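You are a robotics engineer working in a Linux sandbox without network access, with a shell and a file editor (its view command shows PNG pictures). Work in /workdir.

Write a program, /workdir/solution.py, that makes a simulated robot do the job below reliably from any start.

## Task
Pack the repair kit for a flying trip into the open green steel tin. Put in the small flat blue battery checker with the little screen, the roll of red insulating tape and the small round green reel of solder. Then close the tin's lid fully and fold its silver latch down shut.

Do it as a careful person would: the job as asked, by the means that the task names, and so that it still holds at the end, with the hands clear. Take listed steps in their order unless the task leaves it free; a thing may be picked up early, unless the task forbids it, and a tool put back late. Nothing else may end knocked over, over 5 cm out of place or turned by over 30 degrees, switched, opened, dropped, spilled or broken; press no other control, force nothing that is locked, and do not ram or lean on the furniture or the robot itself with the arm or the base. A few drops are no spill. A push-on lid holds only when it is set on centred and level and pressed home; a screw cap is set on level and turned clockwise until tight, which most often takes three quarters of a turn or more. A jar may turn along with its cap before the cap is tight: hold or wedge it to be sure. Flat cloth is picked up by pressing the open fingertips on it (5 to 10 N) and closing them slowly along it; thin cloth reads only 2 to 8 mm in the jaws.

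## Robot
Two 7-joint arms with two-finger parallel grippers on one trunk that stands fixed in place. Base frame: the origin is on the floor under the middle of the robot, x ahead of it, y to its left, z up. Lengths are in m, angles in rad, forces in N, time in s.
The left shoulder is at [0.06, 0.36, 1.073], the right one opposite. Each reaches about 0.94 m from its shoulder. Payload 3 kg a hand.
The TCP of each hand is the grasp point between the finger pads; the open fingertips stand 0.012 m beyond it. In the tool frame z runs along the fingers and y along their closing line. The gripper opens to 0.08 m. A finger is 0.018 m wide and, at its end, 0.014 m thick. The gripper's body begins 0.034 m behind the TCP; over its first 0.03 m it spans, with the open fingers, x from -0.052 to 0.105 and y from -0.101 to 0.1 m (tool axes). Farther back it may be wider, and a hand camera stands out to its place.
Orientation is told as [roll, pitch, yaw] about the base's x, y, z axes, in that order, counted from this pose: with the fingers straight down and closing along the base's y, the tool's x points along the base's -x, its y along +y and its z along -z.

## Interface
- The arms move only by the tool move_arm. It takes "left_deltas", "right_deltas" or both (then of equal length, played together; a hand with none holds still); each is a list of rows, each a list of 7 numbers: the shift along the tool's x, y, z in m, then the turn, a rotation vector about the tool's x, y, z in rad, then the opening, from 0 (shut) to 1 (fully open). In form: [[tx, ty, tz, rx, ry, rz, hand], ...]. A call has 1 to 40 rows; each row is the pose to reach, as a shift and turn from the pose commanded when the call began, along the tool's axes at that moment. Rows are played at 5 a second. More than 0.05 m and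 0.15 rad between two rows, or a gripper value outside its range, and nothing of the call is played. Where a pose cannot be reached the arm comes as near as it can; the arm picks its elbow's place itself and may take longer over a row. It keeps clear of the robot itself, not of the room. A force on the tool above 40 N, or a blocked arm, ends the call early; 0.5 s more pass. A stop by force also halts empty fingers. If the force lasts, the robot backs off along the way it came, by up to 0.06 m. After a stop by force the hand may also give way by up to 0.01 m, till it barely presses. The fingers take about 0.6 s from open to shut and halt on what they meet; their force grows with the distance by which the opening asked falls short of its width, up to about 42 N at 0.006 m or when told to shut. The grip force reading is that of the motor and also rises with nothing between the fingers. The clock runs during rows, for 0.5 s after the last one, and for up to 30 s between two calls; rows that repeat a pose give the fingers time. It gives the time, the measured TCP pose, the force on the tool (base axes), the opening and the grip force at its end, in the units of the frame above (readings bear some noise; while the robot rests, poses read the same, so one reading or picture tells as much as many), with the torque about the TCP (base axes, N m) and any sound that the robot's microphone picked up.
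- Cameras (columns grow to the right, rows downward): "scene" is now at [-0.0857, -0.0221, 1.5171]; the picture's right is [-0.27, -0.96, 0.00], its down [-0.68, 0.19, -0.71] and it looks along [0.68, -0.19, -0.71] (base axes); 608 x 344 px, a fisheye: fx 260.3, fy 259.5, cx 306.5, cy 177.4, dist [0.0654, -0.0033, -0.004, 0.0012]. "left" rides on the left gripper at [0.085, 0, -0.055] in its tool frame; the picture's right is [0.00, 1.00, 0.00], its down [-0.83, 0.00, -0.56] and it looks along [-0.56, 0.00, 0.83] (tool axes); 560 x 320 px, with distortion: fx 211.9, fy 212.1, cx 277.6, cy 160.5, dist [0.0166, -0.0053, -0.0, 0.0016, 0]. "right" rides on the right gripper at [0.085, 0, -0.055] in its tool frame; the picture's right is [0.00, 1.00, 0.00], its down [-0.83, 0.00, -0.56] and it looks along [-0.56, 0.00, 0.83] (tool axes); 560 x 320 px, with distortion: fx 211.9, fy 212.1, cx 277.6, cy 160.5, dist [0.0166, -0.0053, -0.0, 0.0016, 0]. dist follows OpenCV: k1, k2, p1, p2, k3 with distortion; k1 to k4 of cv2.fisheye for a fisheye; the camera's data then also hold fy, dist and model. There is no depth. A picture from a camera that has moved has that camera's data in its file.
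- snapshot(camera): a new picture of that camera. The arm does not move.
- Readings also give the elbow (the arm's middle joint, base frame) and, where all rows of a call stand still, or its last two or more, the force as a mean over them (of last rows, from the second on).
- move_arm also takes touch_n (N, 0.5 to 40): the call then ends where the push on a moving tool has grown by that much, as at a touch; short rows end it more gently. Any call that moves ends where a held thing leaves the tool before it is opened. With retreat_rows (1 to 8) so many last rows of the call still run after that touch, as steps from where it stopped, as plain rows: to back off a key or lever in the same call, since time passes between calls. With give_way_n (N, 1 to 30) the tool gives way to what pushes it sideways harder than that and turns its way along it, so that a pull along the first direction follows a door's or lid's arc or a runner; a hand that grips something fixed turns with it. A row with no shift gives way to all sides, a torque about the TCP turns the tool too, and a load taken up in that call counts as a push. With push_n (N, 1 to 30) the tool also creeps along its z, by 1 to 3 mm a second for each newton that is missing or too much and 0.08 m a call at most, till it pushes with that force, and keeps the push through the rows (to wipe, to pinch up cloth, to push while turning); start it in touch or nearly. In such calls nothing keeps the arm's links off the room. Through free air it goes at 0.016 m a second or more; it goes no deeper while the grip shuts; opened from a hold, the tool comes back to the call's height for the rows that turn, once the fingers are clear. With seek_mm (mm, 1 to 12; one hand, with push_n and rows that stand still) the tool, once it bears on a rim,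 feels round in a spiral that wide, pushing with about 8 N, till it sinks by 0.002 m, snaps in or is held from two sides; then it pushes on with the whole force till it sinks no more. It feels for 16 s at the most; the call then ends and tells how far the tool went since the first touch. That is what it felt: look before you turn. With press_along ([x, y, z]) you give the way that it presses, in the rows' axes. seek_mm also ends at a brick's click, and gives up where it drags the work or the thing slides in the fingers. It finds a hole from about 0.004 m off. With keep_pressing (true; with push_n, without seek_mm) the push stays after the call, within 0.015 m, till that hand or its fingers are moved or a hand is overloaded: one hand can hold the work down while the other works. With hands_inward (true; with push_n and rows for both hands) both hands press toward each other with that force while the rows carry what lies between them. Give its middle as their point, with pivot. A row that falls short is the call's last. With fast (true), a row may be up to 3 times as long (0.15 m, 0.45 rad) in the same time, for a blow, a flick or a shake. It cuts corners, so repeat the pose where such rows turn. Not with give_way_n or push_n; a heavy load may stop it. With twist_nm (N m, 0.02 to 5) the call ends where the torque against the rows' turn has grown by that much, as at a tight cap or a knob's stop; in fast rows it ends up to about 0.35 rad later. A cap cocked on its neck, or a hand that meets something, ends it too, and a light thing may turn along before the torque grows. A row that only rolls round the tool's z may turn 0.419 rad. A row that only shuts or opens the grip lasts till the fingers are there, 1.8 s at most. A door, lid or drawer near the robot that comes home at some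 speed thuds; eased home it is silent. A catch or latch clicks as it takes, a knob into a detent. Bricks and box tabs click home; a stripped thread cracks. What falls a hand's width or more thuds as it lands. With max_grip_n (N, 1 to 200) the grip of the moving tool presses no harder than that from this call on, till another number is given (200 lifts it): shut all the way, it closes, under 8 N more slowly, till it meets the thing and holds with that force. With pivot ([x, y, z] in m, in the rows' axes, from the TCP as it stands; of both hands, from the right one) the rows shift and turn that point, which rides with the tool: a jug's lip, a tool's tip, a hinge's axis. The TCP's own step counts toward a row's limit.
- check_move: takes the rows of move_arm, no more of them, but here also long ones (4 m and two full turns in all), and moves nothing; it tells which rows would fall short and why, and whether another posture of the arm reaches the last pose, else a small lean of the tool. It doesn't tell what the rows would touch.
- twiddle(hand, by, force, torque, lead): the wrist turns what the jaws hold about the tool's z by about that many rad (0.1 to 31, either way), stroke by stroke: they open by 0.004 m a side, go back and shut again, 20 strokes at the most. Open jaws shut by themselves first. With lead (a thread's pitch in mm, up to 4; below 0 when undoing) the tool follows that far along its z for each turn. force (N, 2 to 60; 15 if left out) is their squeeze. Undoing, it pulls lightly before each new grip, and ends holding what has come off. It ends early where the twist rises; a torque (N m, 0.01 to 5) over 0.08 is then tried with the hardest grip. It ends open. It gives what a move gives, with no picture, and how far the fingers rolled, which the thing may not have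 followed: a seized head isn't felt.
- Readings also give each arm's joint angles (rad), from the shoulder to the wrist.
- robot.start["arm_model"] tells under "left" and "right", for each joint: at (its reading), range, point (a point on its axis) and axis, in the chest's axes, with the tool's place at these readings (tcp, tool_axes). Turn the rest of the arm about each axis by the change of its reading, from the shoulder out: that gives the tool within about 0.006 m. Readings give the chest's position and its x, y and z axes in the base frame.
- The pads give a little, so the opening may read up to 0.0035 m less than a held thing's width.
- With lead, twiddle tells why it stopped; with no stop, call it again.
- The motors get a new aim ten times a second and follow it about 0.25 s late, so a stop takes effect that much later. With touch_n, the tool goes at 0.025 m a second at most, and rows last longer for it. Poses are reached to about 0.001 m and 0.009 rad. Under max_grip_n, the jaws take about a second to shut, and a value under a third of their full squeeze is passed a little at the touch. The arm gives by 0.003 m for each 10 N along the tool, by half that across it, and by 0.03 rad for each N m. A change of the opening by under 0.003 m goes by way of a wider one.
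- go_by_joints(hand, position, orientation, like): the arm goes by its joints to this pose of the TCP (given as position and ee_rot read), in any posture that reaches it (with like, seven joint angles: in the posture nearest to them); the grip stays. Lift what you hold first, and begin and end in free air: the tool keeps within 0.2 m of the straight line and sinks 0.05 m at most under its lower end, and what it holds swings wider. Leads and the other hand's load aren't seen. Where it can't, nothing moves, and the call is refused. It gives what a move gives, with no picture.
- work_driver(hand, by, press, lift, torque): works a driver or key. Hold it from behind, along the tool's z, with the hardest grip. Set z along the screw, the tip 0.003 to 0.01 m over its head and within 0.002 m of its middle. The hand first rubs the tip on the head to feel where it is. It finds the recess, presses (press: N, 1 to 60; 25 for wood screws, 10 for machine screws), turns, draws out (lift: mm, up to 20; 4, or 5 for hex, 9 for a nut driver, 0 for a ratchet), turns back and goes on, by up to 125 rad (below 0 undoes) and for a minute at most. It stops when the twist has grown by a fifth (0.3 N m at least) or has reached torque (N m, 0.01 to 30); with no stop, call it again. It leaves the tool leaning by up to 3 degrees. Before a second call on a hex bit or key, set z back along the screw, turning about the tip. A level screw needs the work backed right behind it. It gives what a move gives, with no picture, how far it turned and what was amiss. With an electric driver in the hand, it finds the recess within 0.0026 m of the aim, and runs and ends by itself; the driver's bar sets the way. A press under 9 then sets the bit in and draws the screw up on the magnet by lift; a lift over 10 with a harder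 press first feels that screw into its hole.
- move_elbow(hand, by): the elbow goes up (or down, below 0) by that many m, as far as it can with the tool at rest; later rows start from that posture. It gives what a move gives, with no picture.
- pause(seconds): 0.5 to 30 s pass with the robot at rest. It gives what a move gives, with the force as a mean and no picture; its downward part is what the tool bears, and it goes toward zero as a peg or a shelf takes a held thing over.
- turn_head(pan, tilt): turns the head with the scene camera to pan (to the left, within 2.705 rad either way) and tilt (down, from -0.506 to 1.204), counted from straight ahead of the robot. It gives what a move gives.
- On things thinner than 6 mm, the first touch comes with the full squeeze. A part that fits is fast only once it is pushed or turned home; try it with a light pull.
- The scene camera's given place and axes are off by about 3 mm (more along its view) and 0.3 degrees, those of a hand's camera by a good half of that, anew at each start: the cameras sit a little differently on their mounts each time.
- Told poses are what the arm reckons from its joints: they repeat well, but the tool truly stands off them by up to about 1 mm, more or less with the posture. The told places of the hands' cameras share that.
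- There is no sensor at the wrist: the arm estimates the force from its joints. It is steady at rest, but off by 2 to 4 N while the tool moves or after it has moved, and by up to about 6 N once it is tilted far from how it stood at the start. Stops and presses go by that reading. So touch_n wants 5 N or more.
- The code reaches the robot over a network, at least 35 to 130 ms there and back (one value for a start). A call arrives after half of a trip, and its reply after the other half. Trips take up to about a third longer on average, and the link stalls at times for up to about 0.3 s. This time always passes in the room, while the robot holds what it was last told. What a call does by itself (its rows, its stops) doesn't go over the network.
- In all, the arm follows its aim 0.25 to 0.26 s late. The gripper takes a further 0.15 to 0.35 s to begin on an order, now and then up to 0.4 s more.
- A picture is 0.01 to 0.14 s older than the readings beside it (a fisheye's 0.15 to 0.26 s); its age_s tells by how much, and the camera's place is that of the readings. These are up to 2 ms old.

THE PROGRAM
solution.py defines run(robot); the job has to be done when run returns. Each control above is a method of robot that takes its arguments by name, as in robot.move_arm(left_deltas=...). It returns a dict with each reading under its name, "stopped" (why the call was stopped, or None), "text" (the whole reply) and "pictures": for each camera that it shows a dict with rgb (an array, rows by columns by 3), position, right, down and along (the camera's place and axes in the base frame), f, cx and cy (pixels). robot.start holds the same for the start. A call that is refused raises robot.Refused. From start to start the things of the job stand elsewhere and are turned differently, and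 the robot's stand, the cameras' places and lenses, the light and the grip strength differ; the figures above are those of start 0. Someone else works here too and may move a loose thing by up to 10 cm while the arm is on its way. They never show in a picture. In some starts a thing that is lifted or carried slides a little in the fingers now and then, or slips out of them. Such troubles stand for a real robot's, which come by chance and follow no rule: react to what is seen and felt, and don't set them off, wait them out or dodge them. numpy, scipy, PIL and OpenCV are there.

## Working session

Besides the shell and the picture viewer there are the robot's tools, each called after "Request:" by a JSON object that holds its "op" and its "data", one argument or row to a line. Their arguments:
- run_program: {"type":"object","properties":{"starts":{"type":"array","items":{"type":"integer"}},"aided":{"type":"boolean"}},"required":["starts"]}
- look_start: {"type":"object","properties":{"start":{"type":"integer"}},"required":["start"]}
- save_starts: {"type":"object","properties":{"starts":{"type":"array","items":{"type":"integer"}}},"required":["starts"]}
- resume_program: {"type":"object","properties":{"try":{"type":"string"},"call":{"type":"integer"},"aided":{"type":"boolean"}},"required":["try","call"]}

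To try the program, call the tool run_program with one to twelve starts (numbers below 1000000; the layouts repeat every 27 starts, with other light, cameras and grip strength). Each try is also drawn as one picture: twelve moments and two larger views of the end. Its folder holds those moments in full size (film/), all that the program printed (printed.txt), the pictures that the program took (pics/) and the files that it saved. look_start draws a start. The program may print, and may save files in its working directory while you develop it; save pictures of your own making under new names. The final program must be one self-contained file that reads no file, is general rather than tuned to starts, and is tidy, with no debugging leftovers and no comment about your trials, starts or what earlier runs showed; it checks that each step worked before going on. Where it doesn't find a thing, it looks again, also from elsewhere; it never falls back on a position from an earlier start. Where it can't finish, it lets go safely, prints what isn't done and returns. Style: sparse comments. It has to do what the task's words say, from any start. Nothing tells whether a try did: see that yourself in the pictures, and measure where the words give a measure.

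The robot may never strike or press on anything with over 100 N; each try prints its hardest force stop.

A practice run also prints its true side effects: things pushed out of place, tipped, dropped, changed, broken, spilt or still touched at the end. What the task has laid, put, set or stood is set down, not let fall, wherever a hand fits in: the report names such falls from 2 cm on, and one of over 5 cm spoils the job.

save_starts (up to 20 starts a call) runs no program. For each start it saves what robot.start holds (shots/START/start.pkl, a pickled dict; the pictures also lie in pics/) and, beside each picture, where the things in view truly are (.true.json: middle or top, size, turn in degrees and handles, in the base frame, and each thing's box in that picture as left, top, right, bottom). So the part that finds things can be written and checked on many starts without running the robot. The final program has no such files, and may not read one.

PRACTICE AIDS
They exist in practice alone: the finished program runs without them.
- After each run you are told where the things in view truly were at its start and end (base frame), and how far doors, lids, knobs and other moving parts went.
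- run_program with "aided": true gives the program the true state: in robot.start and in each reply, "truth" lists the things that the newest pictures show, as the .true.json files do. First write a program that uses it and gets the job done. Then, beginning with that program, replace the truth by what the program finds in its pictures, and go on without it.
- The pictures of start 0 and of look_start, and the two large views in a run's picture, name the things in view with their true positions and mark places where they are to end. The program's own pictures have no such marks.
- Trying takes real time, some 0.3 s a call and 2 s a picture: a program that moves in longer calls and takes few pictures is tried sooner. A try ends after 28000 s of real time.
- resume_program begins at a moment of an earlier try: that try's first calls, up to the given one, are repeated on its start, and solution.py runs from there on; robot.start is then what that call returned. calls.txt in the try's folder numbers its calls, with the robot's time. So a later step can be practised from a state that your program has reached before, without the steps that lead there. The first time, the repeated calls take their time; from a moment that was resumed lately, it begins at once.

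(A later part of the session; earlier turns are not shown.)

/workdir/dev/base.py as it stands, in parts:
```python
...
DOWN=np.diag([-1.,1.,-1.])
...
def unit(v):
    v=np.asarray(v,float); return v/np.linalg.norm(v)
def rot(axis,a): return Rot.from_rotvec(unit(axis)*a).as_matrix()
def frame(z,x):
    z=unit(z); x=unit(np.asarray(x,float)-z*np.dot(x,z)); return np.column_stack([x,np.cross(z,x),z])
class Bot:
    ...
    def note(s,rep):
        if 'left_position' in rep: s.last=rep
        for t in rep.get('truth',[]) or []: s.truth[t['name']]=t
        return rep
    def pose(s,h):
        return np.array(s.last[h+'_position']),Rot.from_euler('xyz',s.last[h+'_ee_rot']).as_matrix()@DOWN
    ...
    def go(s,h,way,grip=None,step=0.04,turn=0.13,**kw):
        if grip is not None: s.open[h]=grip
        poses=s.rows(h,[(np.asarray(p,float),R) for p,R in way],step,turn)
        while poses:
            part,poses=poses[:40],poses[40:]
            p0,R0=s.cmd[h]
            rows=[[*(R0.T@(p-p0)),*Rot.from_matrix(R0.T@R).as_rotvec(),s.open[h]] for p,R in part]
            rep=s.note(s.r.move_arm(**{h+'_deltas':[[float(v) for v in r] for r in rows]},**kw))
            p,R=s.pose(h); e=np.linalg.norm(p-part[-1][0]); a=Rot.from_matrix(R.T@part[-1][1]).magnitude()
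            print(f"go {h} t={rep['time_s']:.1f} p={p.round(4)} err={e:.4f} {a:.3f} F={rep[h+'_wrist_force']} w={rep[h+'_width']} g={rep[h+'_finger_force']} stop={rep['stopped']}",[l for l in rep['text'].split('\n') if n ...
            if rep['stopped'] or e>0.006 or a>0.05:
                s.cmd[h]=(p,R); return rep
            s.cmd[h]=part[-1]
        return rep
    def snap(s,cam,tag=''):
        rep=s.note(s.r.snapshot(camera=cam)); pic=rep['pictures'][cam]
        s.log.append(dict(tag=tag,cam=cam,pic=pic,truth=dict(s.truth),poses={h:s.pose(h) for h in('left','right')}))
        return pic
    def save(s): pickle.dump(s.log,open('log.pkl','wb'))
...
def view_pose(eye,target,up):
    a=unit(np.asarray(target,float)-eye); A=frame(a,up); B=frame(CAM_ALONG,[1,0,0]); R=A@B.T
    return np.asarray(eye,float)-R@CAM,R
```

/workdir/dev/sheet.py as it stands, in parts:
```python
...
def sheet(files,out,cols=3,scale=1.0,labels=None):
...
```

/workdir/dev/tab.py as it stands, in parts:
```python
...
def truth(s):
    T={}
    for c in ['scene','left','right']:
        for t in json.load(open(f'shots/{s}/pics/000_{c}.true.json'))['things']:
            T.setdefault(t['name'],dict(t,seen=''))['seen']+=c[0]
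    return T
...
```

```bash
cd /workdir; sed -e "s/\"[a-z]* joints allow[^\"]*\"//" runs/007_start1/printed.txt | cut -c1-260 | head -20; cat > /tmp/m.py <<'E'
import sys; sys.path.insert(0,'dev')
from cam import *; from sheet import sheet
import pickle
L=pickle.load(open('runs/007_start1/log.pkl','rb'))
ims=[e['pic']['rgb'][...,::-1].copy() for e in L]
print([ (i,e['cam']) for i,e in enumerate(L)])
idx=[0,2,3,9,10,11,12,13,17]
sheet([ims[i] for i in idx],'/tmp/a.png',3,1,labels=idx)
E
python3 /tmp/m.py
```

```text
go left t=7.8 p=[0.704  0.0175 1.2371] err=0.1080 0.029 F=[1.0, 0.1, 5.7] w=0.08 g=0.1 stop=stopped in row 28 (left hand): the force on the tool passed its limit at 46 N (the readings are from after the stop); the commanded pose is now the measured one [, 'sto
   lid 98.0 latch 100.0 tin [0.611, -0.062, 0.968] -96.0
go left t=10.9 p=[0.5789 0.1629 1.0809] err=0.0854 0.008 F=[2.5, -1.9, 1.1] w=0.08 g=0.1 stop=stopped in row 13 (left hand): the arm was blocked; the commanded pose is now the measured one [, 'the left wrist leant on something, up to 24 N', 'stops so far: 2, t
   lid 97.9 latch 100.0 tin [0.61, -0.062, 0.967] -96.0
go right t=13.3 p=[ 0.6862 -0.101   1.278 ] err=0.0966 0.012 F=[1.8, -0.5, 1.1] w=0.0639 g=0.1 stop=None ['right hand out of reach, approached as far as the arm can: row 7 (row 7: the arm is stretched; short by 0.01 m and 0.0 rad)', , 'the left wrist leant on 
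go right t=15.0 p=[ 0.7131 -0.0638  1.1936] err=0.0015 0.005 F=[1.2, -2.9, 2.0] w=0.0437 g=1.1 stop=None [, 'the left wrist leant on something, up to 15 N', 'stops so far: 2, the hardest at 46 N']
   lid 97.8 latch 99.8 tin [0.611, -0.06, 0.968] -95.0
go right t=17.1 p=[ 0.6093 -0.0558  1.1807] err=0.0022 0.005 F=[3.2, -0.7, 2.5] w=0.032 g=9.5 stop=None [, 'the left wrist leant on something, up to 11 N', 'stops so far: 2, the hardest at 46 N']
   lid 61.6 latch 100.0 tin [0.61, -0.056, 0.967] -94.0
go right t=19.1 p=[ 0.5452 -0.0515  1.1288] err=0.0010 0.004 F=[1.4, 1.3, 1.7] w=0.032 g=9.5 stop=None [, 'the left wrist leant on something, up to 10 N', 'stops so far: 2, the hardest at 46 N']
   lid 32.0 latch 100.0 tin [0.61, -0.056, 0.967] -94.0
go right t=21.2 p=[ 0.5184 -0.0497  1.0672] err=0.0015 0.006 F=[-1.8, 0.2, 2.8] w=0.032 g=9.8 stop=None [, 'the left wrist leant on something, up to 6 N', 'stops so far: 2, the hardest at 46 N']
   lid 8.4 latch 100.0 tin [0.61, -0.056, 0.967] -94.0
go right t=23.2 p=[ 0.5163 -0.0494  1.0511] err=0.0011 0.004 F=[-1.5, -0.2, 2.0] w=0.032 g=9.8 stop=None [, 'the left wrist leant on something, up to 6 N', 'stops so far: 2, the hardest at 46 N']
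   lid 2.7 latch 100.0 tin [0.61, -0.056, 0.967] -94.0
go right t=25.3 p=[ 0.5182 -0.0496  1.0199] err=0.0018 0.005 F=[-3.3, 1.4, 2.6] w=0.032 g=9.5 stop=None [, 'the left wrist leant on something, up to 7 N', 'heard: thud', 'stops so far: 2, the hardest at 46 N']
   lid -0.0 latch 64.0 tin [0.61, -0.056, 0.967] -94.0
go right t=26.7 p=[ 0.518  -0.0512  1.0196] err=0.0016 0.005 F=[0.7, -0.1, 2.0] w=0.0639 g=0.0 stop=None [, 'the left wrist leant on something, up to 7 N', 'stops so far: 2, the hardest at 46 N']
   lid -0.0 latch 63.5 tin [0.61, -0.056, 0.967] -94.0
go right t=27.7 p=[ 0.4779 -0.0471  1.05  ] err=0.0012 0.004 F=[1.3, 0.0, 2.6] w=0.0639 g=0.0 stop=None [, 'the left wrist leant on something, up to 10 N', 'stops so far: 2, the hardest at 46 N']
[(0, 'left'), (1, 'left'), (2, 'right'), (3, 'right'), (4, 'left'), (5, 'left'), (6, 'right'), (7, 'left'), (8, 'right'), (9, 'left'), (10, 'right'), (11, 'left'), (12, 'right'), (13, 'left'), (14, 'right'), (15, 'left'), (16, 'left'), (17, 'left'), (18, 'left'), (19, 'left')]
```

View /tmp/a.png

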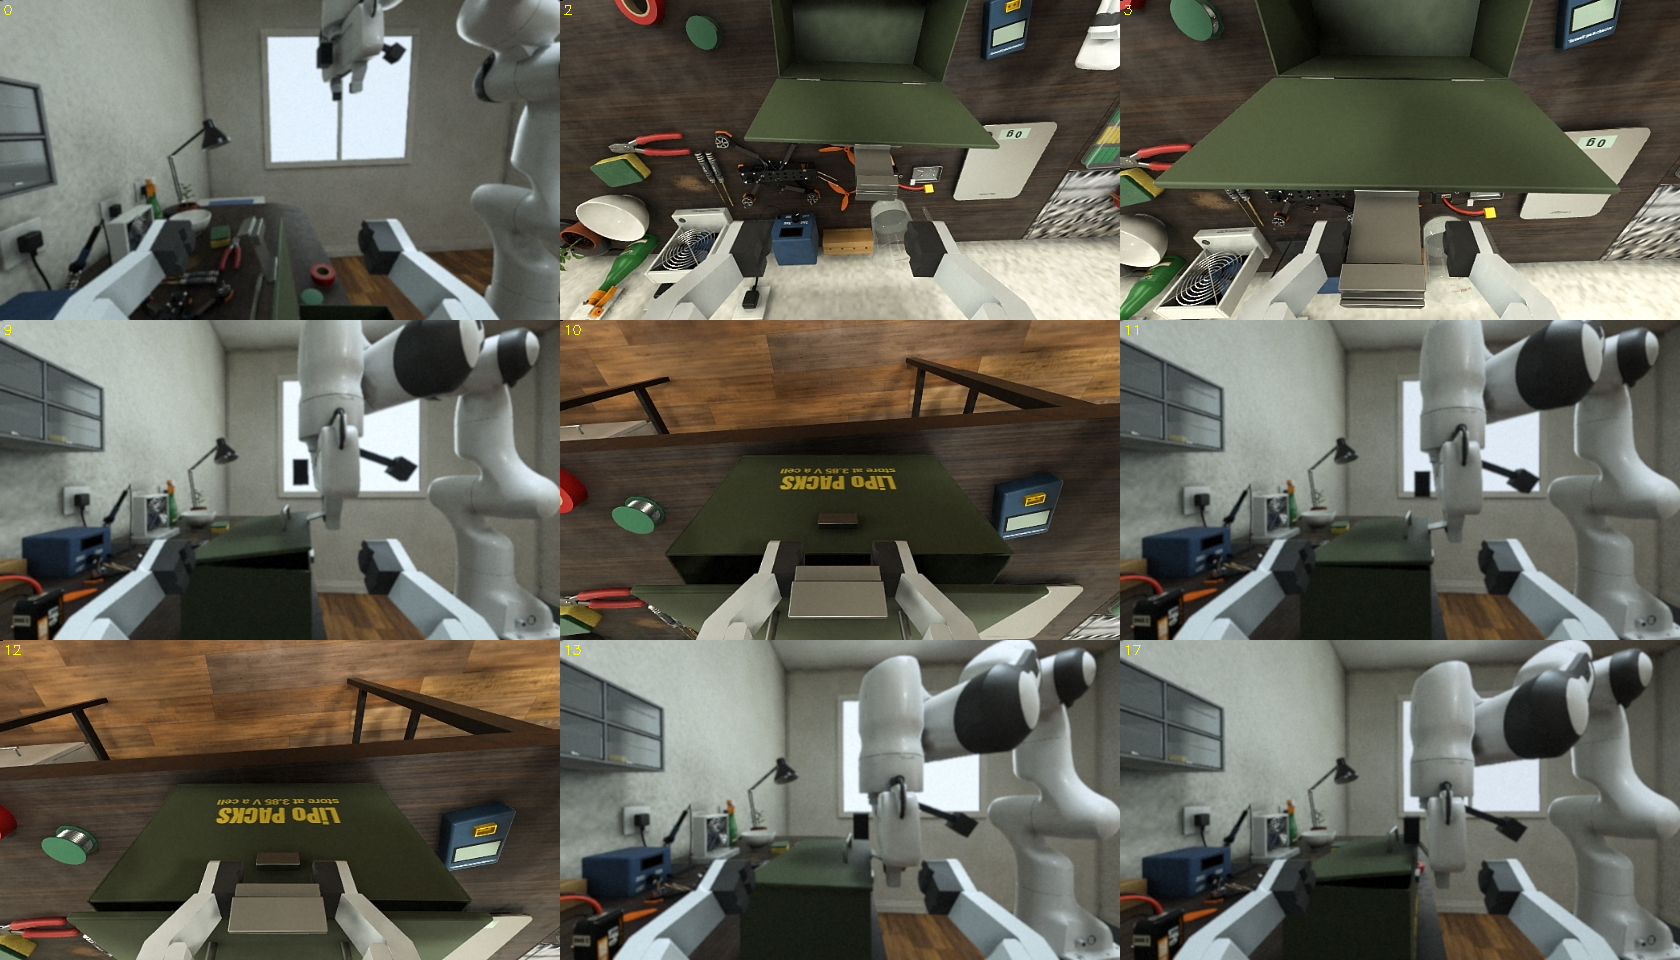

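```bash
cd /workdir; python3 - <<'E'
s=open('dev/base.py').read()
s=s.replace("""[l for l in rep['text'].split('\\n') if not l.startswith(('left_','right_','time_s','chest','head'))])""","""[l[:60] for l in rep['text'].split('\\n') if not l.startswith(('left_','right_','time_s','chest','head','left joints','right joints','stopped','stops so'))])""").replace("stop={rep['stopped']}","stop={str(rep['stopped'])[:70]}")
open('dev/base.py','w').write(s)
E
cat > /tmp/exp.py <<'E'
def run(robot):
    b=Bot(robot)
    T=b.truth['steel battery tin']; c=np.array([*T['centre'][:2],0.9]); A=rot(Z,np.radians(T['yaw']))
    W=lambda x,y,z: c+A@np.array([x,y,z])
    def lid(x,s,n,a):
        a=np.radians(a); return W(x,0.069-s*np.cos(a)+n*np.sin(a),0.137+s*np.sin(a)+n*np.cos(a))
    def latch(u,v,a,be):
        f=np.radians(a+be-90); return lid(0,0.132,0.001,a)+A@np.array([0,-u*np.cos(f)+v*np.sin(f),u*np.sin(f)+v*np.cos(f)])
    def hand(g):
        g=np.radians(g); return frame(-A@np.array([0,-np.cos(g),np.sin(g)]),A@np.array([0,-np.sin(g),-np.cos(g)]))
    def st():
        b.snap('left'); t=b.truth
        print('   lid',t['battery tin lid']['now'],'latch',t['battery tin latch']['now'],'tin',t['steel battery tin']['centre'],t['steel battery tin']['yaw'])
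    robot.turn_head(pan=0,tilt=0.7)
    p,R=view_pose(W(-0.22,-0.075,0.26),W(0,-0.075,0.13),[0,0,1])
    b.go('left',[([0.40,0.3,1.35],DOWN),(p+[0,0,0.1],R),(p,R)]); st()
    g=latch(0.033,0.011,98,100); R=hand(80)
    b.go('right',[(g-R[:,2]*0.06,R),(g,R)],grip=0.6); b.snap('right')
    b.go('right',[(g,R)]*5,grip=0.0,max_grip_n=10); b.snap('right'); st()
    for a0,a1,n in ((98,40,12),(40,8,10),(8,0,8),(0,-2,3)):
        b.go('right',[(latch(0.033,0.011,a,100),R) for a in np.linspace(a0,a1,n)[1:]]); st(); b.snap('right')
    p,_=b.pose('right')
    b.go('right',[(p,R)]*3,grip=0.6); st()
    b.go('right',[(W(0,-0.098,0.19),R)]); b.go('right',[(W(0,-0.098,0.19),R)]*2,grip=0,max_grip_n=200); st()
    for y,z in ((-0.098,0.14),(-0.098,0.115),(-0.095,0.108),(-0.092,0.108),(-0.089,0.108),(-0.086,0.108),(-0.083,0.108)):
        b.go('right',[(W(0,y,z),R)],touch_n=10,step=0.004); st()
    b.go('right',[(W(0,-0.13,0.115),R),(W(0,-0.13,0.25),R)]); st(); b.snap('right')
    b.save()
E
cat dev/base.py /tmp/exp.py > solution.py
```

```text
(no output)
```

Request:
{"op": "run_program", "data": {
  "starts": [1],
  "aided": true
}}

```text
start 1: the program ran to its end; ended at 36 s after 42 calls; force stops 0; side effects: none; picture: runs/008_start1/film.png
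truly, at the start (base frame, m): pack checker middle [0.637, 0.18, 0.913], turned 104.0 degrees; steel battery tin middle [0.608, -0.055, 0.967], turned -94.0 degrees; insulating tape middle [0.566, -0.406, 0.909], turned -21.0 degrees; solder reel middle [0.614, -0.32, 0.911], turned 92.0 degrees; battery tin lid middle [0.688, -0.06, 1.104], turned to 98.0 degrees (shut 0.0, open 98.0); battery tin latch middle [0.71, -0.062, 1.191], turned to 100.0 degrees (shut 0.0, open 100.0)
truly, at the end (base frame, m): pack checker middle [0.637, 0.18, 0.913], turned 104.0 degrees; steel battery tin middle [0.605, -0.055, 0.967], turned -94.0 degrees; insulating tape middle [0.566, -0.406, 0.909], turned -21.0 degrees; solder reel middle [0.614, -0.32, 0.911], turned 92.0 degrees; battery tin lid middle [0.606, -0.055, 1.038], turned to -0.0 degrees (shut 0.0, open 98.0); battery tin latch middle [0.536, -0.05, 1.011], turned to -0.0 degrees (shut 0.0, open 100.0); 9 mm heat-shrink tube middle [0.835, 0.167, 0.904], turned -85.0 degrees; wire offcut middle [0.826, 0.018, 0.901], turned -60.0 degrees; kitchen scale tare button middle [0.839, 0.215, 0.919], slid to -0.0 (shut 0.0, open 0.002); 9 mm heat-shrink tube middle [0.847, 0.15, 0.904], turned -93.0 degrees; wire offcut middle [0.838, -0.007, 0.901], turned -110.0 degrees; pack C yellow plug middle [0.9, 0.068, 1.01], turned 5.0 degrees; red battery lead middle [0.898, 0.025, 1.0]; black battery lead middle [0.903, 0.024, 1.003]; battery pack middle [0.9, 0.0, 0.937], turned -90.0 degrees; clockwise orange propeller middle [0.862, -0.106, 0.904], turned -90.0 degrees
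truly, parts that move: battery tin lid turns from 0 (shut) to 98 (open) degrees: 98 at the start, -0 to 98 on the way, -0 at the end; battery tin latch turns from 0 (shut) to 100 (open) degrees: 100 at the start, -0 to 100 on the way, -0 at the end; second drone motor turns from 0 (shut) to 360 (open) degrees: -0 at the start, -0 to -0 on the way, -0 at the end; kitchen scale tare button slides from 0 (shut) to 2 (open) mm: -0 at the start, -0 to -0 on the way, -0 at the end; second drone motor turns from 0 (shut) to 360 (open) degrees: -0 at the start, -0 to -0 on the way, -0 at the end; second drone motor turns from 0 (shut) to 360 (open) degrees: -0 at the start, -0 to -0 on the way, -0 at the end
 0.004 F=[1.3, 0.7, 1.4] w=0.032 g=8.6 stop=None []
   lid 98.0 latch 100.0 tin [0.608, -0.055, 0.967] -94.0
go right t=15.6 p=[ 0.5641 -0.0522  1.155 ] err=0.0004 0.005 F=[5.6, -0.9, -1.0] w=0.032 g=9.1 stop=None []
   lid 41.5 latch 100.0 tin [0.604, -0.055, 0.967] -94.0
go right t=18.0 p=[ 0.5183 -0.049   1.0766] err=0.0006 0.003 F=[4.3, 0.8, 0.8] w=0.032 g=9.7 stop=None []
   lid 8.8 latch 100.0 tin [0.604, -0.055, 0.967] -94.0
go right t=20.1 p=[ 0.5146 -0.0485  1.055 ] err=0.0004 0.003 F=[4.9, 0.9, 1.2] w=0.032 g=9.5 stop=None []
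   lid 0.9 latch 100.0 tin [0.604, -0.055, 0.967] -94.0
go right t=21.1 p=[ 0.5139 -0.0484  1.0512] err=0.0023 0.004 F=[3.5, 0.0, 4.4] w=0.0317 g=8.8 stop=None []
   lid -0.0 latch 97.6 tin [0.603, -0.055, 0.967] -94.0
go right t=22.4 p=[ 0.5136 -0.0484  1.0512] err=0.0003 0.004 F=[0.7, 0.7, 1.8] w=0.0478 g=0.0 stop=None []
   lid -0.0 latch 96.0 tin [0.603, -0.055, 0.967] -94.0
go right t=23.2 p=[ 0.5096 -0.0482  1.0902] err=0.0007 0.004 F=[1.4, 0.1, 0.1] w=0.0478 g=0.1 stop=None []
go right t=24.8 p=[ 0.5094 -0.0481  1.0901] err=0.0008 0.004 F=[1.1, 0.3, 0.7] w=0.0 g=25.0 stop=None []
   lid -0.0 latch 96.0 tin [0.603, -0.055, 0.967] -94.0
go right t=28.0 p=[ 0.5091 -0.048   1.0401] err=0.0012 0.004 F=[1.3, -0.8, 3.1] w=0.0 g=25.0 stop=None []
   lid -0.0 latch 45.3 tin [0.603, -0.055, 0.967] -94.0
go right t=30.0 p=[ 0.5093 -0.048   1.0152] err=0.0010 0.004 F=[1.2, -1.5, 2.5] w=0.0 g=25.4 stop=None []
   lid -0.0 latch 19.3 tin [0.603, -0.055, 0.967] -94.0
go right t=31.0 p=[ 0.5137 -0.048   1.0092] err=0.0013 0.005 F=[2.3, -1.0, 5.0] w=0.0 g=24.6 stop=None []
   lid -0.0 latch 10.2 tin [0.603, -0.055, 0.967] -94.0
go right t=31.8 p=[ 0.5156 -0.0484  1.0078] err=0.0007 0.004 F=[1.1, -1.4, 1.5] w=0.0 g=25.3 stop=None ['heard: click']
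   lid -0.0 latch 0.1 tin [0.603, -0.055, 0.967] -94.0
go right t=32.6 p=[ 0.519  -0.0491  1.0085] err=0.0006 0.004 F=[1.0, -1.0, 1.0] w=0.0 g=24.8 stop=None []
   lid -0.0 latch 0.1 tin [0.603, -0.055, 0.967] -94.0
go right t=33.4 p=[ 0.5216 -0.0491  1.0086] err=0.0009 0.004 F=[1.1, -1.2, 1.0] w=0.0 g=24.6 stop=None []
   lid -0.0 latch 0.1 tin [0.603, -0.055, 0.967] -94.0
go right t=34.2 p=[ 0.5231 -0.0487  1.008 ] err=0.0022 0.003 F=[-3.4, -0.8, 1.1] w=0.0 g=25.0 stop=None []
   lid -0.0 latch -0.0 tin [0.605, -0.055, 0.967] -94.0
go right t=36.0 p=[ 0.4784 -0.0457  1.1504] err=0.0005 0.002 F=[1.9, -0.9, 0.8] w=0.0 g=24.5 stop=None []
   lid -0.0 latch -0.0 tin [0.605, -0.055, 0.967] -94.0
```

```bash
cd /workdir; cat runs/008_start1/printed.txt | cut -c1-200 | head -22
```

```text
go left t=7.3 p=[0.5444 0.1102 1.0783] err=0.0007 0.003 F=[0.9, -1.2, 0.5] w=0.08 g=0.1 stop=None []
   lid 98.0 latch 100.0 tin [0.608, -0.055, 0.967] -94.0
go right t=9.9 p=[ 0.7167 -0.0618  1.1965] err=0.0012 0.004 F=[0.5, 0.5, 2.2] w=0.0481 g=0.1 stop=None []
go right t=12.7 p=[ 0.717  -0.0625  1.1957] err=0.0003 0.004 F=[1.3, 0.7, 1.4] w=0.032 g=8.6 stop=None []
   lid 98.0 latch 100.0 tin [0.608, -0.055, 0.967] -94.0
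go right t=15.6 p=[ 0.5641 -0.0522  1.155 ] err=0.0004 0.005 F=[5.6, -0.9, -1.0] w=0.032 g=9.1 stop=None []
   lid 41.5 latch 100.0 tin [0.604, -0.055, 0.967] -94.0
go right t=18.0 p=[ 0.5183 -0.049   1.0766] err=0.0006 0.003 F=[4.3, 0.8, 0.8] w=0.032 g=9.7 stop=None []
   lid 8.8 latch 100.0 tin [0.604, -0.055, 0.967] -94.0
go right t=20.1 p=[ 0.5146 -0.0485  1.055 ] err=0.0004 0.003 F=[4.9, 0.9, 1.2] w=0.032 g=9.5 stop=None []
   lid 0.9 latch 100.0 tin [0.604, -0.055, 0.967] -94.0
go right t=21.1 p=[ 0.5139 -0.0484  1.0512] err=0.0023 0.004 F=[3.5, 0.0, 4.4] w=0.0317 g=8.8 stop=None []
   lid -0.0 latch 97.6 tin [0.603, -0.055, 0.967] -94.0
go right t=22.4 p=[ 0.5136 -0.0484  1.0512] err=0.0003 0.004 F=[0.7, 0.7, 1.8] w=0.0478 g=0.0 stop=None []
   lid -0.0 latch 96.0 tin [0.603, -0.055, 0.967] -94.0
go right t=23.2 p=[ 0.5096 -0.0482  1.0902] err=0.0007 0.004 F=[1.4, 0.1, 0.1] w=0.0478 g=0.1 stop=None []
go right t=24.8 p=[ 0.5094 -0.0481  1.0901] err=0.0008 0.004 F=[1.1, 0.3, 0.7] w=0.0 g=25.0 stop=None []
   lid -0.0 latch 96.0 tin [0.603, -0.055, 0.967] -94.0
go right t=28.0 p=[ 0.5091 -0.048   1.0401] err=0.0012 0.004 F=[1.3, -0.8, 3.1] w=0.0 g=25.0 stop=None []
   lid -0.0 latch 45.3 tin [0.603, -0.055, 0.967] -94.0
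go right t=30.0 p=[ 0.5093 -0.048   1.0152] err=0.0010 0.004 F=[1.2, -1.5, 2.5] w=0.0 g=25.4 stop=None []
   lid -0.0 latch 19.3 tin [0.603, -0.055, 0.967] -94.0
```

```bash
cd /workdir; cat > /tmp/exp.py <<'E'
def run(robot):
    b=Bot(robot); rng=np.random.default_rng(1); D=[]
    def rec(h,kind,way=None):
        D.append(dict(h=h,kind=kind,q=b.last[h+'_joint angles'],pose=b.pose(h),way=way,t=b.last['time_s'],text=b.last['text']))
    for h,s in (('right',-1),('left',1)):
        o='left' if h=='right' else 'right'
        b.go(o,[([0.2,-s*0.55,1.35],DOWN)])
        rec(h,'start'); yaw=0
        for i in range(22):
            while True:
                p=np.array([rng.uniform(0.35,0.7),s*rng.uniform(-0.1,0.45),rng.uniform(1.27,1.33)])
                if np.hypot(p[0]-0.06,p[1]-s*0.36)<0.66: break
            yaw=np.clip(yaw+rng.uniform(-1.5,1.8)*(-s),*sorted([s*1.2,-s*4.2]))
            R=Rot.from_rotvec([*rng.normal(0,0.2,2),0]).as_matrix()@rot(Z,yaw)@DOWN
            way=[b.cmd[h],(p,R)]
            b.go(h,[(p,R)]); rec(h,'move',way)
            if i%6==5:
                b.note(robot.move_elbow(hand=h,by=float(rng.choice([-0.06,0.06])))); rec(h,'elbow')
                b.go(h,[b.cmd[h]]*10); rec(h,'still',[b.cmd[h]]*2)
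        q=list(D[-1]['q']); q[6]=0.0
        try:
            b.note(robot.go_by_joints(hand=h,position=[0.4,s*0.3,1.35],orientation=[0,0,0],like=[0.5,0.1,-0.5,1.5,0,1.8,0])); rec(h,'joints'); b.cmd[h]=b.pose(h); print(b.last['text'])
        except robot.Refused as e: print(e)
    pickle.dump((D,robot.start['arm_model']),open('log.pkl','wb'))
E
cat dev/base.py /tmp/exp.py > solution.py
```

```text
(no output)
```

Request:
{"op": "run_program", "data": {
  "starts": [1]
}}

```text
start 1: the program ran to its end; ended at 154 s after 60 calls; force stops 0; side effects: none; picture: runs/009_start1/film.png
truly, at the start (base frame, m): pack checker middle [0.637, 0.18, 0.913], turned 104.0 degrees; steel battery tin middle [0.608, -0.055, 0.967], turned -94.0 degrees; insulating tape middle [0.566, -0.406, 0.909], turned -21.0 degrees; solder reel middle [0.614, -0.32, 0.911], turned 92.0 degrees; battery tin lid middle [0.688, -0.06, 1.104], turned to 98.0 degrees (shut 0.0, open 98.0); battery tin latch middle [0.71, -0.062, 1.191], turned to 100.0 degrees (shut 0.0, open 100.0)
truly, at the end (base frame, m): pack checker middle [0.637, 0.18, 0.913], turned 104.0 degrees; steel battery tin middle [0.608, -0.055, 0.967], turned -94.0 degrees; insulating tape middle [0.566, -0.406, 0.909], turned -21.0 degrees; solder reel middle [0.614, -0.32, 0.911], turned 92.0 degrees; battery tin lid middle [0.688, -0.06, 1.104], turned to 98.0 degrees (shut 0.0, open 98.0); battery tin latch middle [0.71, -0.062, 1.191], turned to 100.0 degrees (shut 0.0, open 100.0)
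truly, parts that move: battery tin lid turns from 0 (shut) to 98 (open) degrees: 98 at the start, 98 to 98 on the way, 98 at the end; battery tin latch turns from 0 (shut) to 100 (open) degrees: 100 at the start, 100 to 100 on the way, 100 at the end; second drone motor turns from 0 (shut) to 360 (open) degrees: -0 at the start, -0 to -0 on the way, -0 at the end; second drone motor turns from 0 (shut) to 360 (open) degrees: -0 at the start, -0 to -0 on the way, -0 at the end; second drone motor turns from 0 (shut) to 360 (open) degrees: -0 at the start, -0 to -0 on the way, -0 at the end
F=[-0.9, -2.2, -0.8] w=0.08 g=0.0 stop=None []
go left t=104.7 p=[0.5061 0.1049 1.2991] err=0.0007 0.004 F=[-1.2, 0.6, 0.4] w=0.08 g=0.1 stop=None []
go left t=108.4 p=[0.4864 0.3354 1.3066] err=0.0007 0.004 F=[-3.8, 0.6, 0.0] w=0.08 g=0.1 stop=None []
go left t=111.0 p=[0.4509 0.33   1.2854] err=0.0007 0.005 F=[-0.4, -0.7, 0.0] w=0.08 g=0.1 stop=None []
go left t=113.9 p=[0.6208 0.1907 1.308 ] err=0.0014 0.005 F=[-1.0, -2.1, -0.3] w=0.08 g=0.1 stop=None []
go left t=119.3 p=[0.6208 0.1913 1.3068] err=0.0003 0.004 F=[-1.1, -0.7, -0.2] w=0.08 g=0.0 stop=None []
go left t=121.5 p=[0.4048 0.4231 1.2792] err=0.0009 0.007 F=[-2.0, -0.5, 0.5] w=0.08 g=0.1 stop=None []
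go left t=124.4 p=[ 0.447 -0.027  1.273] err=0.0009 0.009 F=[-0.6, 0.4, 0.0] w=0.08 g=0.0 stop=None []
go left t=127.4 p=[0.5074 0.4261 1.3274] err=0.0006 0.003 F=[-2.2, -1.6, 0.3] w=0.08 g=0.1 stop=None []
go left t=131.1 p=[ 0.4763 -0.0475  1.3064] err=0.0011 0.003 F=[-1.6, -0.5, 0.6] w=0.08 g=0.0 stop=None []
go left t=133.6 p=[0.3842 0.308  1.3093] err=0.0005 0.004 F=[-1.6, 0.1, -0.1] w=0.08 g=0.0 stop=None []
go left t=137.3 p=[ 0.5893 -0.0142  1.294 ] err=0.0010 0.003 F=[-1.1, -0.7, -0.1] w=0.08 g=0.2 stop=None []
go left t=142.9 p=[ 0.5893 -0.0142  1.294 ] err=0.0010 0.003 F=[-0.7, -1.1, -0.1] w=0.08 g=0.0 stop=None []
go left t=144.6 p=[0.4951 0.1548 1.3228] err=0.0003 0.006 F=[-3.0, -1.2, 0.5] w=0.08 g=0.0 stop=None []
go left t=146.8 p=[ 0.3711 -0.0488  1.3286] err=0.0010 0.005 F=[-2.0, -1.2, -0.2] w=0.08 g=0.0 stop=None []
go left t=148.5 p=[0.4855 0.0874 1.3224] err=0.0009 0.005 F=[-1.2, -0.8, -0.2] w=0.08 g=0.1 stop=None []
go left t=150.1 p=[ 0.5676 -0.0352  1.2767] err=0.0007 0.006 F=[-1.0, -0.5, -0.6] w=0.08 g=0.1 stop=None []
time_s: 154.4
left_position: [0.4, 0.3, 1.3498]
left_ee_rot: [0.002, 0.002, 0.003]
left_wrist_force: [-1.4, -0.3, -1.1]
left_ft_torque: [0.13, -0.27, -0.07]
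left_width: 0.08
left_finger_force: 0.0
left_joint angles: [0.215, -0.553, -0.024, 1.883, -0.016, 1.813, 0.194]
left_elbow: [-0.0329, 0.382, 1.3852]
right_position: [0.1988, -0.5494, 1.3509]
right_ee_rot: [0.002, 0.0, -0.002]
right_wrist_force: [0.0, -0.4, 2.3]
right_ft_torque: [-0.13, 0.06, 0.07]
right_width: 0.08
right_finger_force: 0.1
right_joint angles: [0.11, -1.019, -0.375, 2.021, -0.365, 2.079, -0.276]
right_elbow: [-0.1641, -0.4151, 1.304]
chest position: [-0.0001, -0.0003, 1.0729]
chest axes: [[1.0, 0.0001, -0.0001], [-0.0001, 1.0, 0.0001], [0.0001, -0.0001, 1.0]]
head pan, tilt: [-0.435, 0.302]
```

```bash
cd /workdir; cat > /tmp/m.py <<'E'
import sys; sys.path.insert(0,'dev')
from base import *
D,M=pickle.load(open('runs/009_start1/log.pkl','rb'))
def fk(h,q):
    m=M[h]; R=np.eye(3); t=np.array([0,0,1.0729]); ax=[];pt=[]
    for i in range(7):
        a=np.array(m['axis'][i]); p=np.array(m['point'][i])
        ax.append(R@unit(a)); pt.append(R@p+t)
        Q=rot(a,q[i]-m['at'][i]); t=t+R@(p-Q@p); R=R@Q
    return R@m['tcp']+t,R@np.array(m['tool_axes']).T,np.array(ax),np.array(pt)
def ik(h,q,p,R,W=np.ones(7)):
    q=np.array(q,float)
    for _ in range(6):
        a,A,ax,pt=fk(h,q); e=np.r_[p-a,Rot.from_matrix(R@A.T).as_rotvec()]
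        J=np.vstack([np.cross(ax,a-pt).T,ax.T])*W
        q+=W*(J.T@np.linalg.solve(J@J.T+1e-5*np.eye(6),e))
    return q
def swivel(h,q):
    _,_,ax,pt=fk(h,q); u=unit(pt[4]-pt[0]); e=pt[3]-pt[0]; up=unit(Z-u*u[2]); return np.degrees(np.arctan2(e@np.cross(u,up),e@up))
for a,b in zip(D,D[1:]):
    h=b['h']; p,R,_,_=fk(h,b['q'])
    s=f"{h[0]} {b['kind']:6s} fkerr {np.linalg.norm(p-b['pose'][0]):.4f} sw {swivel(h,b['q']):6.1f} q {np.round(b['q'],2)}"
    if b['kind']=='move':
        (p0,R0),(p1,R1)=b['way']; q=a['q']; rv=Rot.from_matrix(R0.T@R1).as_rotvec()
        for t in np.linspace(0,1,20): q=ik(h,q,p0+(p1-p0)*t,R0@Rot.from_rotvec(rv*t).as_matrix())
        s+=f" minnorm sw {swivel(h,q):6.1f} dq {np.abs(q-b['q']).max():.2f}"
    print(s)
for h in M: print(h,np.round(fk(h,[0]*7)[2],3).tolist(),np.round(fk(h,[0]*7)[3],4).tolist(),fk(h,[0]*7)[0].round(4),fk(h,[0]*7)[1].round(3).tolist(),M[h]['range'])
E
python3 /tmp/m.py
```

```text
r move   fkerr 0.0008 sw    3.5 q [ 0.07 -0.17 -0.25  1.71  0.12  1.72 -1.79] minnorm sw    3.5 dq 0.00
r move   fkerr 0.0005 sw    1.0 q [0.35 0.51 0.03 0.7  0.04 2.02 0.18] minnorm sw    0.8 dq 0.01
r move   fkerr 0.0008 sw    4.7 q [ 0.2  -0.49 -0.1   2.01 -0.05  1.55 -0.11] minnorm sw    5.0 dq 0.01
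r move   fkerr 0.0007 sw   -4.3 q [ 0.29 -0.21  0.24  1.69  0.38  1.7   0.92] minnorm sw   -4.1 dq 0.01
r move   fkerr 0.0011 sw    0.4 q [0.07 0.42 0.02 0.88 0.04 1.89 1.04] minnorm sw    0.4 dq 0.01
r move   fkerr 0.0003 sw   -1.8 q [ 0.19 -0.52  0.03  1.94  0.18  1.83  0.67] minnorm sw   -3.2 dq 0.04
r elbow  fkerr 0.0004 sw   -1.8 q [ 0.18 -0.52  0.03  1.93  0.18  1.83  0.67]
r still  fkerr 0.0008 sw   -1.9 q [ 0.19 -0.52  0.04  1.94  0.18  1.83  0.67]
r move   fkerr 0.0005 sw   11.8 q [ 0.6   0.48  0.35  0.78 -0.28  2.   -0.07] minnorm sw   11.4 dq 0.02
r move   fkerr 0.0011 sw   11.3 q [ 0.14  0.48  0.34  0.78 -0.22  2.05 -1.51] minnorm sw   11.4 dq 0.01
r move   fkerr 0.0003 sw    2.0 q [-0.23  0.08  0.34  1.4  -0.11  1.85 -2.94] minnorm sw    2.1 dq 0.00
r move   fkerr 0.0005 sw    5.4 q [-0.25  0.22  0.32  1.13 -0.14  1.81 -3.06] minnorm sw    5.3 dq 0.00
r move   fkerr 0.0008 sw   -0.4 q [-0.18 -0.01  0.34  1.43 -0.09  1.79 -2.37] minnorm sw   -0.4 dq 0.01
r move   fkerr 0.0003 sw   -0.6 q [-0.3  -0.04  0.18  1.62 -0.04  1.39 -2.72] minnorm sw   -0.6 dq 0.01
r elbow  fkerr 0.0009 sw   -0.6 q [-0.29 -0.04  0.18  1.63 -0.04  1.39 -2.72]
r still  fkerr 0.0008 sw   -0.6 q [-0.29 -0.04  0.18  1.63 -0.04  1.39 -2.72]
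r move   fkerr 0.0010 sw    7.2 q [-0.22  0.38  0.26  0.9   0.06  1.91 -3.24] minnorm sw    7.2 dq 0.01
r move   fkerr 0.0005 sw   96.4 q [-1.33  1.27  2.46  1.99 -0.9   2.27 -3.21] minnorm sw  -11.0 dq 2.26
r move   fkerr 0.0009 sw   88.6 q [-1.22  1.17  2.37  1.92 -0.89  2.08 -2.97] minnorm sw   88.5 dq 0.01
r move   fkerr 0.0007 sw -143.2 q [ 0.57  0.7   0.78  0.45 -0.7   2.35 -2.93] minnorm sw -136.2 dq 0.13
r move   fkerr 0.0007 sw   67.5 q [ 1.52 -0.87 -0.96  1.71 -0.47  1.88 -3.64] minnorm sw -143.6 dq 2.51
r move   fkerr 0.0006 sw   64.5 q [ 1.18 -0.94 -0.7   1.99 -0.7   1.99 -3.09] minnorm sw   57.3 dq 0.11
r elbow  fkerr 0.0008 sw   32.7 q [ 0.64 -0.68 -0.51  2.04 -0.45  1.76 -3.38]
r still  fkerr 0.0005 sw   32.9 q [ 0.64 -0.68 -0.51  2.04 -0.45  1.76 -3.38]
r move   fkerr 0.0005 sw   39.6 q [ 1.05 -0.74 -0.63  2.14 -0.3   1.22 -3.47] minnorm sw   33.6 dq 0.11
r move   fkerr 0.0009 sw    2.4 q [ 0.89 -0.09 -0.32  1.57 -0.19  1.89 -2.3 ] minnorm sw    2.5 dq 0.01
r move   fkerr 0.0007 sw    2.5 q [ 0.96 -0.1  -0.3   1.56 -0.06  1.77 -3.55] minnorm sw    2.8 dq 0.03
r move   fkerr 0.0007 sw   35.0 q [ 1.9  -0.44 -1.28  1.51 -0.55  1.56 -3.64] minnorm sw    2.6 dq 1.10
r joints fkerr 0.0006 sw    1.8 q [ 0.22 -0.56 -0.03  1.88 -0.01  1.81  0.18]
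l start  fkerr 0.0003 sw  -93.7 q [ 0.51 -1.16 -0.43  1.99 -0.5   2.22  0.02]
l move   fkerr 0.0004 sw    0.3 q [ 0.74  0.08 -0.06  1.44 -0.13  1.62  0.51] minnorm sw    0.5 dq 0.03
l move   fkerr 0.0003 sw    0.7 q [ 0.5   0.07 -0.15  1.47 -0.18  1.55 -1.5 ] minnorm sw    0.9 dq 0.03
l move   fkerr 0.0005 sw   -3.7 q [ 0.82 -0.58 -0.07  2.19 -0.37  1.25 -2.31] minnorm sw   -1.5 dq 0.06
l move   fkerr 0.0010 sw    0.6 q [ 0.61  0.02 -0.46  1.42 -0.01  1.85 -2.5 ] minnorm sw    0.7 dq 0.01
l move   fkerr 0.0008 sw  -28.7 q [ 0.47 -0.63 -0.45  1.96 -0.24  1.74 -2.28] minnorm sw  -27.9 dq 0.01
l move   fkerr 0.0007 sw   -2.5 q [ 0.62 -0.31 -0.1   1.9  -0.24  1.54 -1.93] minnorm sw   -2.9 dq 0.01
l elbow  fkerr 0.0011 sw   -2.6 q [ 0.62 -0.31 -0.1   1.91 -0.23  1.53 -1.94]
l still  fkerr 0.0011 sw   -2.6 q [ 0.62 -0.31 -0.1   1.91 -0.23  1.53 -1.94]
l move   fkerr 0.0003 sw    0.4 q [ 0.66  0.02 -0.25  1.54 -0.1   1.42 -3.55] minnorm sw    0.5 dq 0.02
l move   fkerr 0.0004 sw   -6.8 q [ 0.49 -0.22 -0.38  1.7  -0.12  1.55 -3.54] minnorm sw   -7.2 dq 0.02
l move   fkerr 0.0008 sw   -1.1 q [ 0.56 -0.07 -0.19  1.59  0.38  1.71 -2.17] minnorm sw   -1.2 dq 0.02
l move   fkerr 0.0002 sw  -12.6 q [ 0.65 -0.5  -0.28  2.   -0.58  1.57 -3.53] minnorm sw  -10.4 dq 0.06
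l move   fkerr 0.0003 sw   -5.2 q [ 0.42 -0.58 -0.09  2.14 -0.47  1.52 -2.31] minnorm sw   -5.3 dq 0.01
l move   fkerr 0.0006 sw    0.6 q [ 0.32  0.11 -0.07  1.34  0.11  1.64 -1.01] minnorm sw    0.6 dq 0.01
l elbow  fkerr 0.0003 sw   58.9 q [ 1.34  0.71 -1.78  1.28  0.87  1.91 -1.43]
l still  fkerr 0.0002 sw   58.9 q [ 1.34  0.71 -1.78  1.28  0.87  1.91 -1.43]
l move   fkerr 0.0006 sw   51.7 q [ 1.76  0.8  -2.44  1.98  0.44  1.96 -2.2 ] minnorm sw   51.5 dq 0.01
l move   fkerr 0.0005 sw   93.1 q [ 1.78  1.16 -2.19  1.58  1.38  2.23 -0.44] minnorm sw   93.2 dq 0.01
l move   fkerr 0.0009 sw   60.8 q [ 1.62  0.9  -2.43  1.98  0.92  1.65 -2.44] minnorm sw   61.9 dq 0.02
l move   fkerr 0.0014 sw   92.2 q [ 1.61  1.04 -2.07  1.17  1.24  2.22 -0.81] minnorm sw   92.0 dq 0.00
l move   fkerr 0.0006 sw   83.9 q [ 1.91  1.15 -2.52  2.05  0.58  1.94 -2.16] minnorm sw   84.5 dq 0.01
l move   fkerr 0.0006 sw   83.3 q [ 1.09  0.94 -1.76  0.73  1.44  2.23  0.23] minnorm sw   86.2 dq 0.05
l elbow  fkerr 0.0006 sw   83.3 q [ 1.09  0.94 -1.76  0.73  1.44  2.23  0.23]
l still  fkerr 0.0006 sw   83.3 q [ 1.09  0.94 -1.76  0.73  1.44  2.23  0.23]
l move   fkerr 0.0006 sw   98.8 q [ 1.64  1.2  -2.36  1.7   1.11  2.09  0.01] minnorm sw   99.1 dq 0.00
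l move   fkerr 0.0009 sw   94.4 q [ 2.01  1.13 -2.31  1.62  1.3   2.17 -0.41] minnorm sw   94.7 dq 0.01
l move   fkerr 0.0009 sw   84.8 q [ 1.66  0.99 -2.18  1.46  1.09  2.22 -0.6 ] minnorm sw   84.3 dq 0.01
l move   fkerr 0.0009 sw   90.8 q [ 1.2   1.01 -1.83  0.66  1.18  2.21 -0.25] minnorm sw   91.6 dq 0.01
l joints fkerr 0.0003 sw   -1.5 q [ 0.22 -0.55 -0.02  1.88 -0.02  1.81  0.19]
left [[0.0, 0.0, -1.0], [-0.0, 1.0, 0.0], [-0.0, 0.0, -1.0], [0.0, 1.0, -0.0], [-0.0, 0.0, -1.0], [0.0, 1.0, 0.0], [-0.0, 0.0, -1.0]] [[0.06, 0.36, 1.0729], [0.06, 0.36, 1.0729], [0.0601, 0.36, 1.3889], [0.1425, 0.36, 1.3889], [0.0601, 0.36, 1.773], [0.0601, 0.36, 1.773], [-0.0278, 0.36, 1.88]] [-0.0278  0.36    1.98  ] [[1.0, 0.0, 0.0], [-0.0, 1.0, -0.0], [-0.0, 0.0, 1.0]] [[-2.86234, 2.86234], [-1.72788, 1.72788], [-2.86234, 2.86234], [0.10472, 3.03687], [-2.86234, 2.86234], [-0.57596, 3.12414], [-3.64774, 2.07694]]
right [[0.0, 0.0, 1.0], [-0.0, 1.0, 0.0], [0.0, 0.0, 1.0], [-0.0, 1.0, -0.0], [-0.0, -0.0, 1.0], [-0.0, 1.0, -0.0], [-0.0, 0.0, 1.0]] [[0.06, -0.36, 1.0729], [0.06, -0.36, 1.0729], [0.06, -0.36, 1.3889], [0.1426, -0.36, 1.3889], [0.0601, -0.3601, 1.7729], [0.0601, -0.3601, 1.7729], [-0.0279, -0.36, 1.8798]] [-0.0279 -0.36    1.9798] [[1.0, -0.0, -0.0], [0.0, 1.0, 0.0], [0.0, -0.0, 1.0]] [[-2.86234, 2.86234], [-1.72788, 1.72788], [-2.86234, 2.86234], [0.10472, 3.03687], [-2.86234, 2.86234], [-0.57596, 3.12414], [-3.64774, 2.07694]]
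```

```bash
cd /workdir; cat > /tmp/exp.py <<'E'
def run(robot):
    b=Bot(robot)
    T=b.truth['steel battery tin']; c=np.array([*T['centre'][:2],0.9]); A=rot(Z,np.radians(T['yaw']))
    W=lambda x,y,z: c+A@np.array([x,y,z])
    robot.turn_head(pan=0,tilt=0.7)
    b.go('left',[([0.40,0.3,1.35],DOWN)])
    s=np.array(b.truth['solder reel']['centre'])
    b.go('right',[(s+[0,0,0.12],DOWN),(s+[0,0,0.006],DOWN)])
    b.go('right',[(s+[0,0,0.006],DOWN)],grip=0.0)
    R=frame(-Z,-A[:,1])
    b.go('right',[(s+[0,0,0.3],DOWN),(W(0,-0.018,0.3),R),(W(0,-0.018,0.125),R)])
    b.go('right',[(W(0,-0.018,0.125),R)]*3,grip=0.8)
    b.go('right',[(W(0,-0.018,0.3),R),([0.40,-0.3,1.35],DOWN)]); b.snap('right')
    def snap(cam):
        b.snap(cam); b.log[-1]['q']={h:b.last[h+'_joint angles'] for h in('left','right')}
    b.note(robot.go_by_joints(hand='left',position=[0.62,0.2,1.27],orientation=[0,0,0],like=[0.27,0.2,0,1.5,0,1.8,0.27])); b.cmd['left']=b.pose('left')
    for eye,tg in (([0.42,-0.2,1.48],[0.5,0.23,1.46]),([0.62,-0.1,1.42],[0.55,0.22,1.46]),([0.42,-0.03,1.22],[0.5,0.23,1.48])):
        p,R=view_pose(np.array(eye),tg,[0,0,1])
        b.go('right',[(p,R)]); snap('right')
    snap('scene')
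    b.log[-1]['model']=robot.start['arm_model']
    b.save()
E
cat dev/base.py /tmp/exp.py > solution.py
```

```text
(no output)
```

Request:
{"op": "run_program", "data": {
  "starts": [1],
  "aided": true
}}

```text
start 1: the program ran to its end; ended at 28 s after 16 calls; force stops 0; side effects: solder reel was dropped, not set down; solder reel was let fall 8 cm into its place; picture: runs/010_start1/film.png
truly, at the start (base frame, m): pack checker middle [0.637, 0.18, 0.913], turned 104.0 degrees; steel battery tin middle [0.608, -0.055, 0.967], turned -94.0 degrees; insulating tape middle [0.566, -0.406, 0.909], turned -21.0 degrees; solder reel middle [0.614, -0.32, 0.911], turned 92.0 degrees; battery tin lid middle [0.688, -0.06, 1.104], turned to 98.0 degrees (shut 0.0, open 98.0); battery tin latch middle [0.71, -0.062, 1.191], turned to 100.0 degrees (shut 0.0, open 100.0)
truly, at the end (base frame, m): pack checker middle [0.637, 0.18, 0.913], turned 104.0 degrees; steel battery tin middle [0.608, -0.055, 0.967], turned -94.0 degrees; insulating tape middle [0.566, -0.406, 0.909], turned -21.0 degrees; solder reel middle [0.589, -0.054, 0.915], turned 89.0 degrees; battery tin lid middle [0.688, -0.06, 1.104], turned to 98.0 degrees (shut 0.0, open 98.0); battery tin latch middle [0.71, -0.062, 1.191], turned to 100.0 degrees (shut 0.0, open 100.0); pack C yellow plug middle [0.9, 0.068, 1.01], turned 5.0 degrees; 9 mm heat-shrink tube middle [0.835, 0.167, 0.904], turned -85.0 degrees; 9 mm heat-shrink tube middle [0.847, 0.15, 0.904], turned -93.0 degrees
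truly, parts that move: battery tin lid turns from 0 (shut) to 98 (open) degrees: 98 at the start, 98 to 98 on the way, 98 at the end; battery tin latch turns from 0 (shut) to 100 (open) degrees: 100 at the start, 100 to 100 on the way, 100 at the end; second drone motor turns from 0 (shut) to 360 (open) degrees: -0 at the start, -0 to -0 on the way, -0 at the end; second drone motor turns from 0 (shut) to 360 (open) degrees: -0 at the start, -0 to -0 on the way, -0 at the end; second drone motor turns from 0 (shut) to 360 (open) degrees: -0 at the start, -0 to -0 on the way, -0 at the end; second drone motor turns from 0 (shut) to 360 (open) degrees: -0 at the start, -0 to -0 on the way, -0 at the end; kitchen scale tare button slides from 0 (shut) to 2 (open) mm: -0 at the start, -0 to -0 on the way, -0 at the end
go left t=3.3 p=[0.3995 0.3007 1.3495] err=0.0010 0.005 F=[-1.6, -0.3, -0.2] w=0.08 g=0.1 stop=None []
go right t=6.2 p=[ 0.6136 -0.3201  0.9172] err=0.0005 0.002 F=[0.3, -0.1, 1.4] w=0.08 g=0.1 stop=None []
go right t=7.9 p=[ 0.6136 -0.3204  0.9168] err=0.0006 0.002 F=[0.5, -0.2, 0.7] w=0.0469 g=31.6 stop=None []
go right t=12.5 p=[ 0.5893 -0.0537  1.0254] err=0.0008 0.003 F=[0.6, -0.8, 1.1] w=0.0469 g=31.2 stop=None []
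go right t=14.0 p=[ 0.5892 -0.0537  1.025 ] err=0.0008 0.005 F=[1.2, -0.8, 1.7] w=0.0639 g=0.0 stop=None ['heard: thud']
go right t=17.4 p=[ 0.3995 -0.3001  1.3499] err=0.0005 0.006 F=[1.5, 0.9, 2.5] w=0.0639 g=0.1 stop=None []
go right t=23.8 p=[ 0.437  -0.1101  1.4366] err=0.0004 0.006 F=[4.3, 4.5, 1.3] w=0.0639 g=0.0 stop=None []
go right t=25.4 p=[ 0.5983 -0.005   1.3928] err=0.0011 0.004 F=[4.3, 2.6, 3.2] w=0.0639 g=0.0 stop=None []
go right t=27.4 p=[0.4475 0.0599 1.2558] err=0.0007 0.007 F=[4.5, 3.4, 1.8] w=0.0639 g=0.0 stop=None []
```

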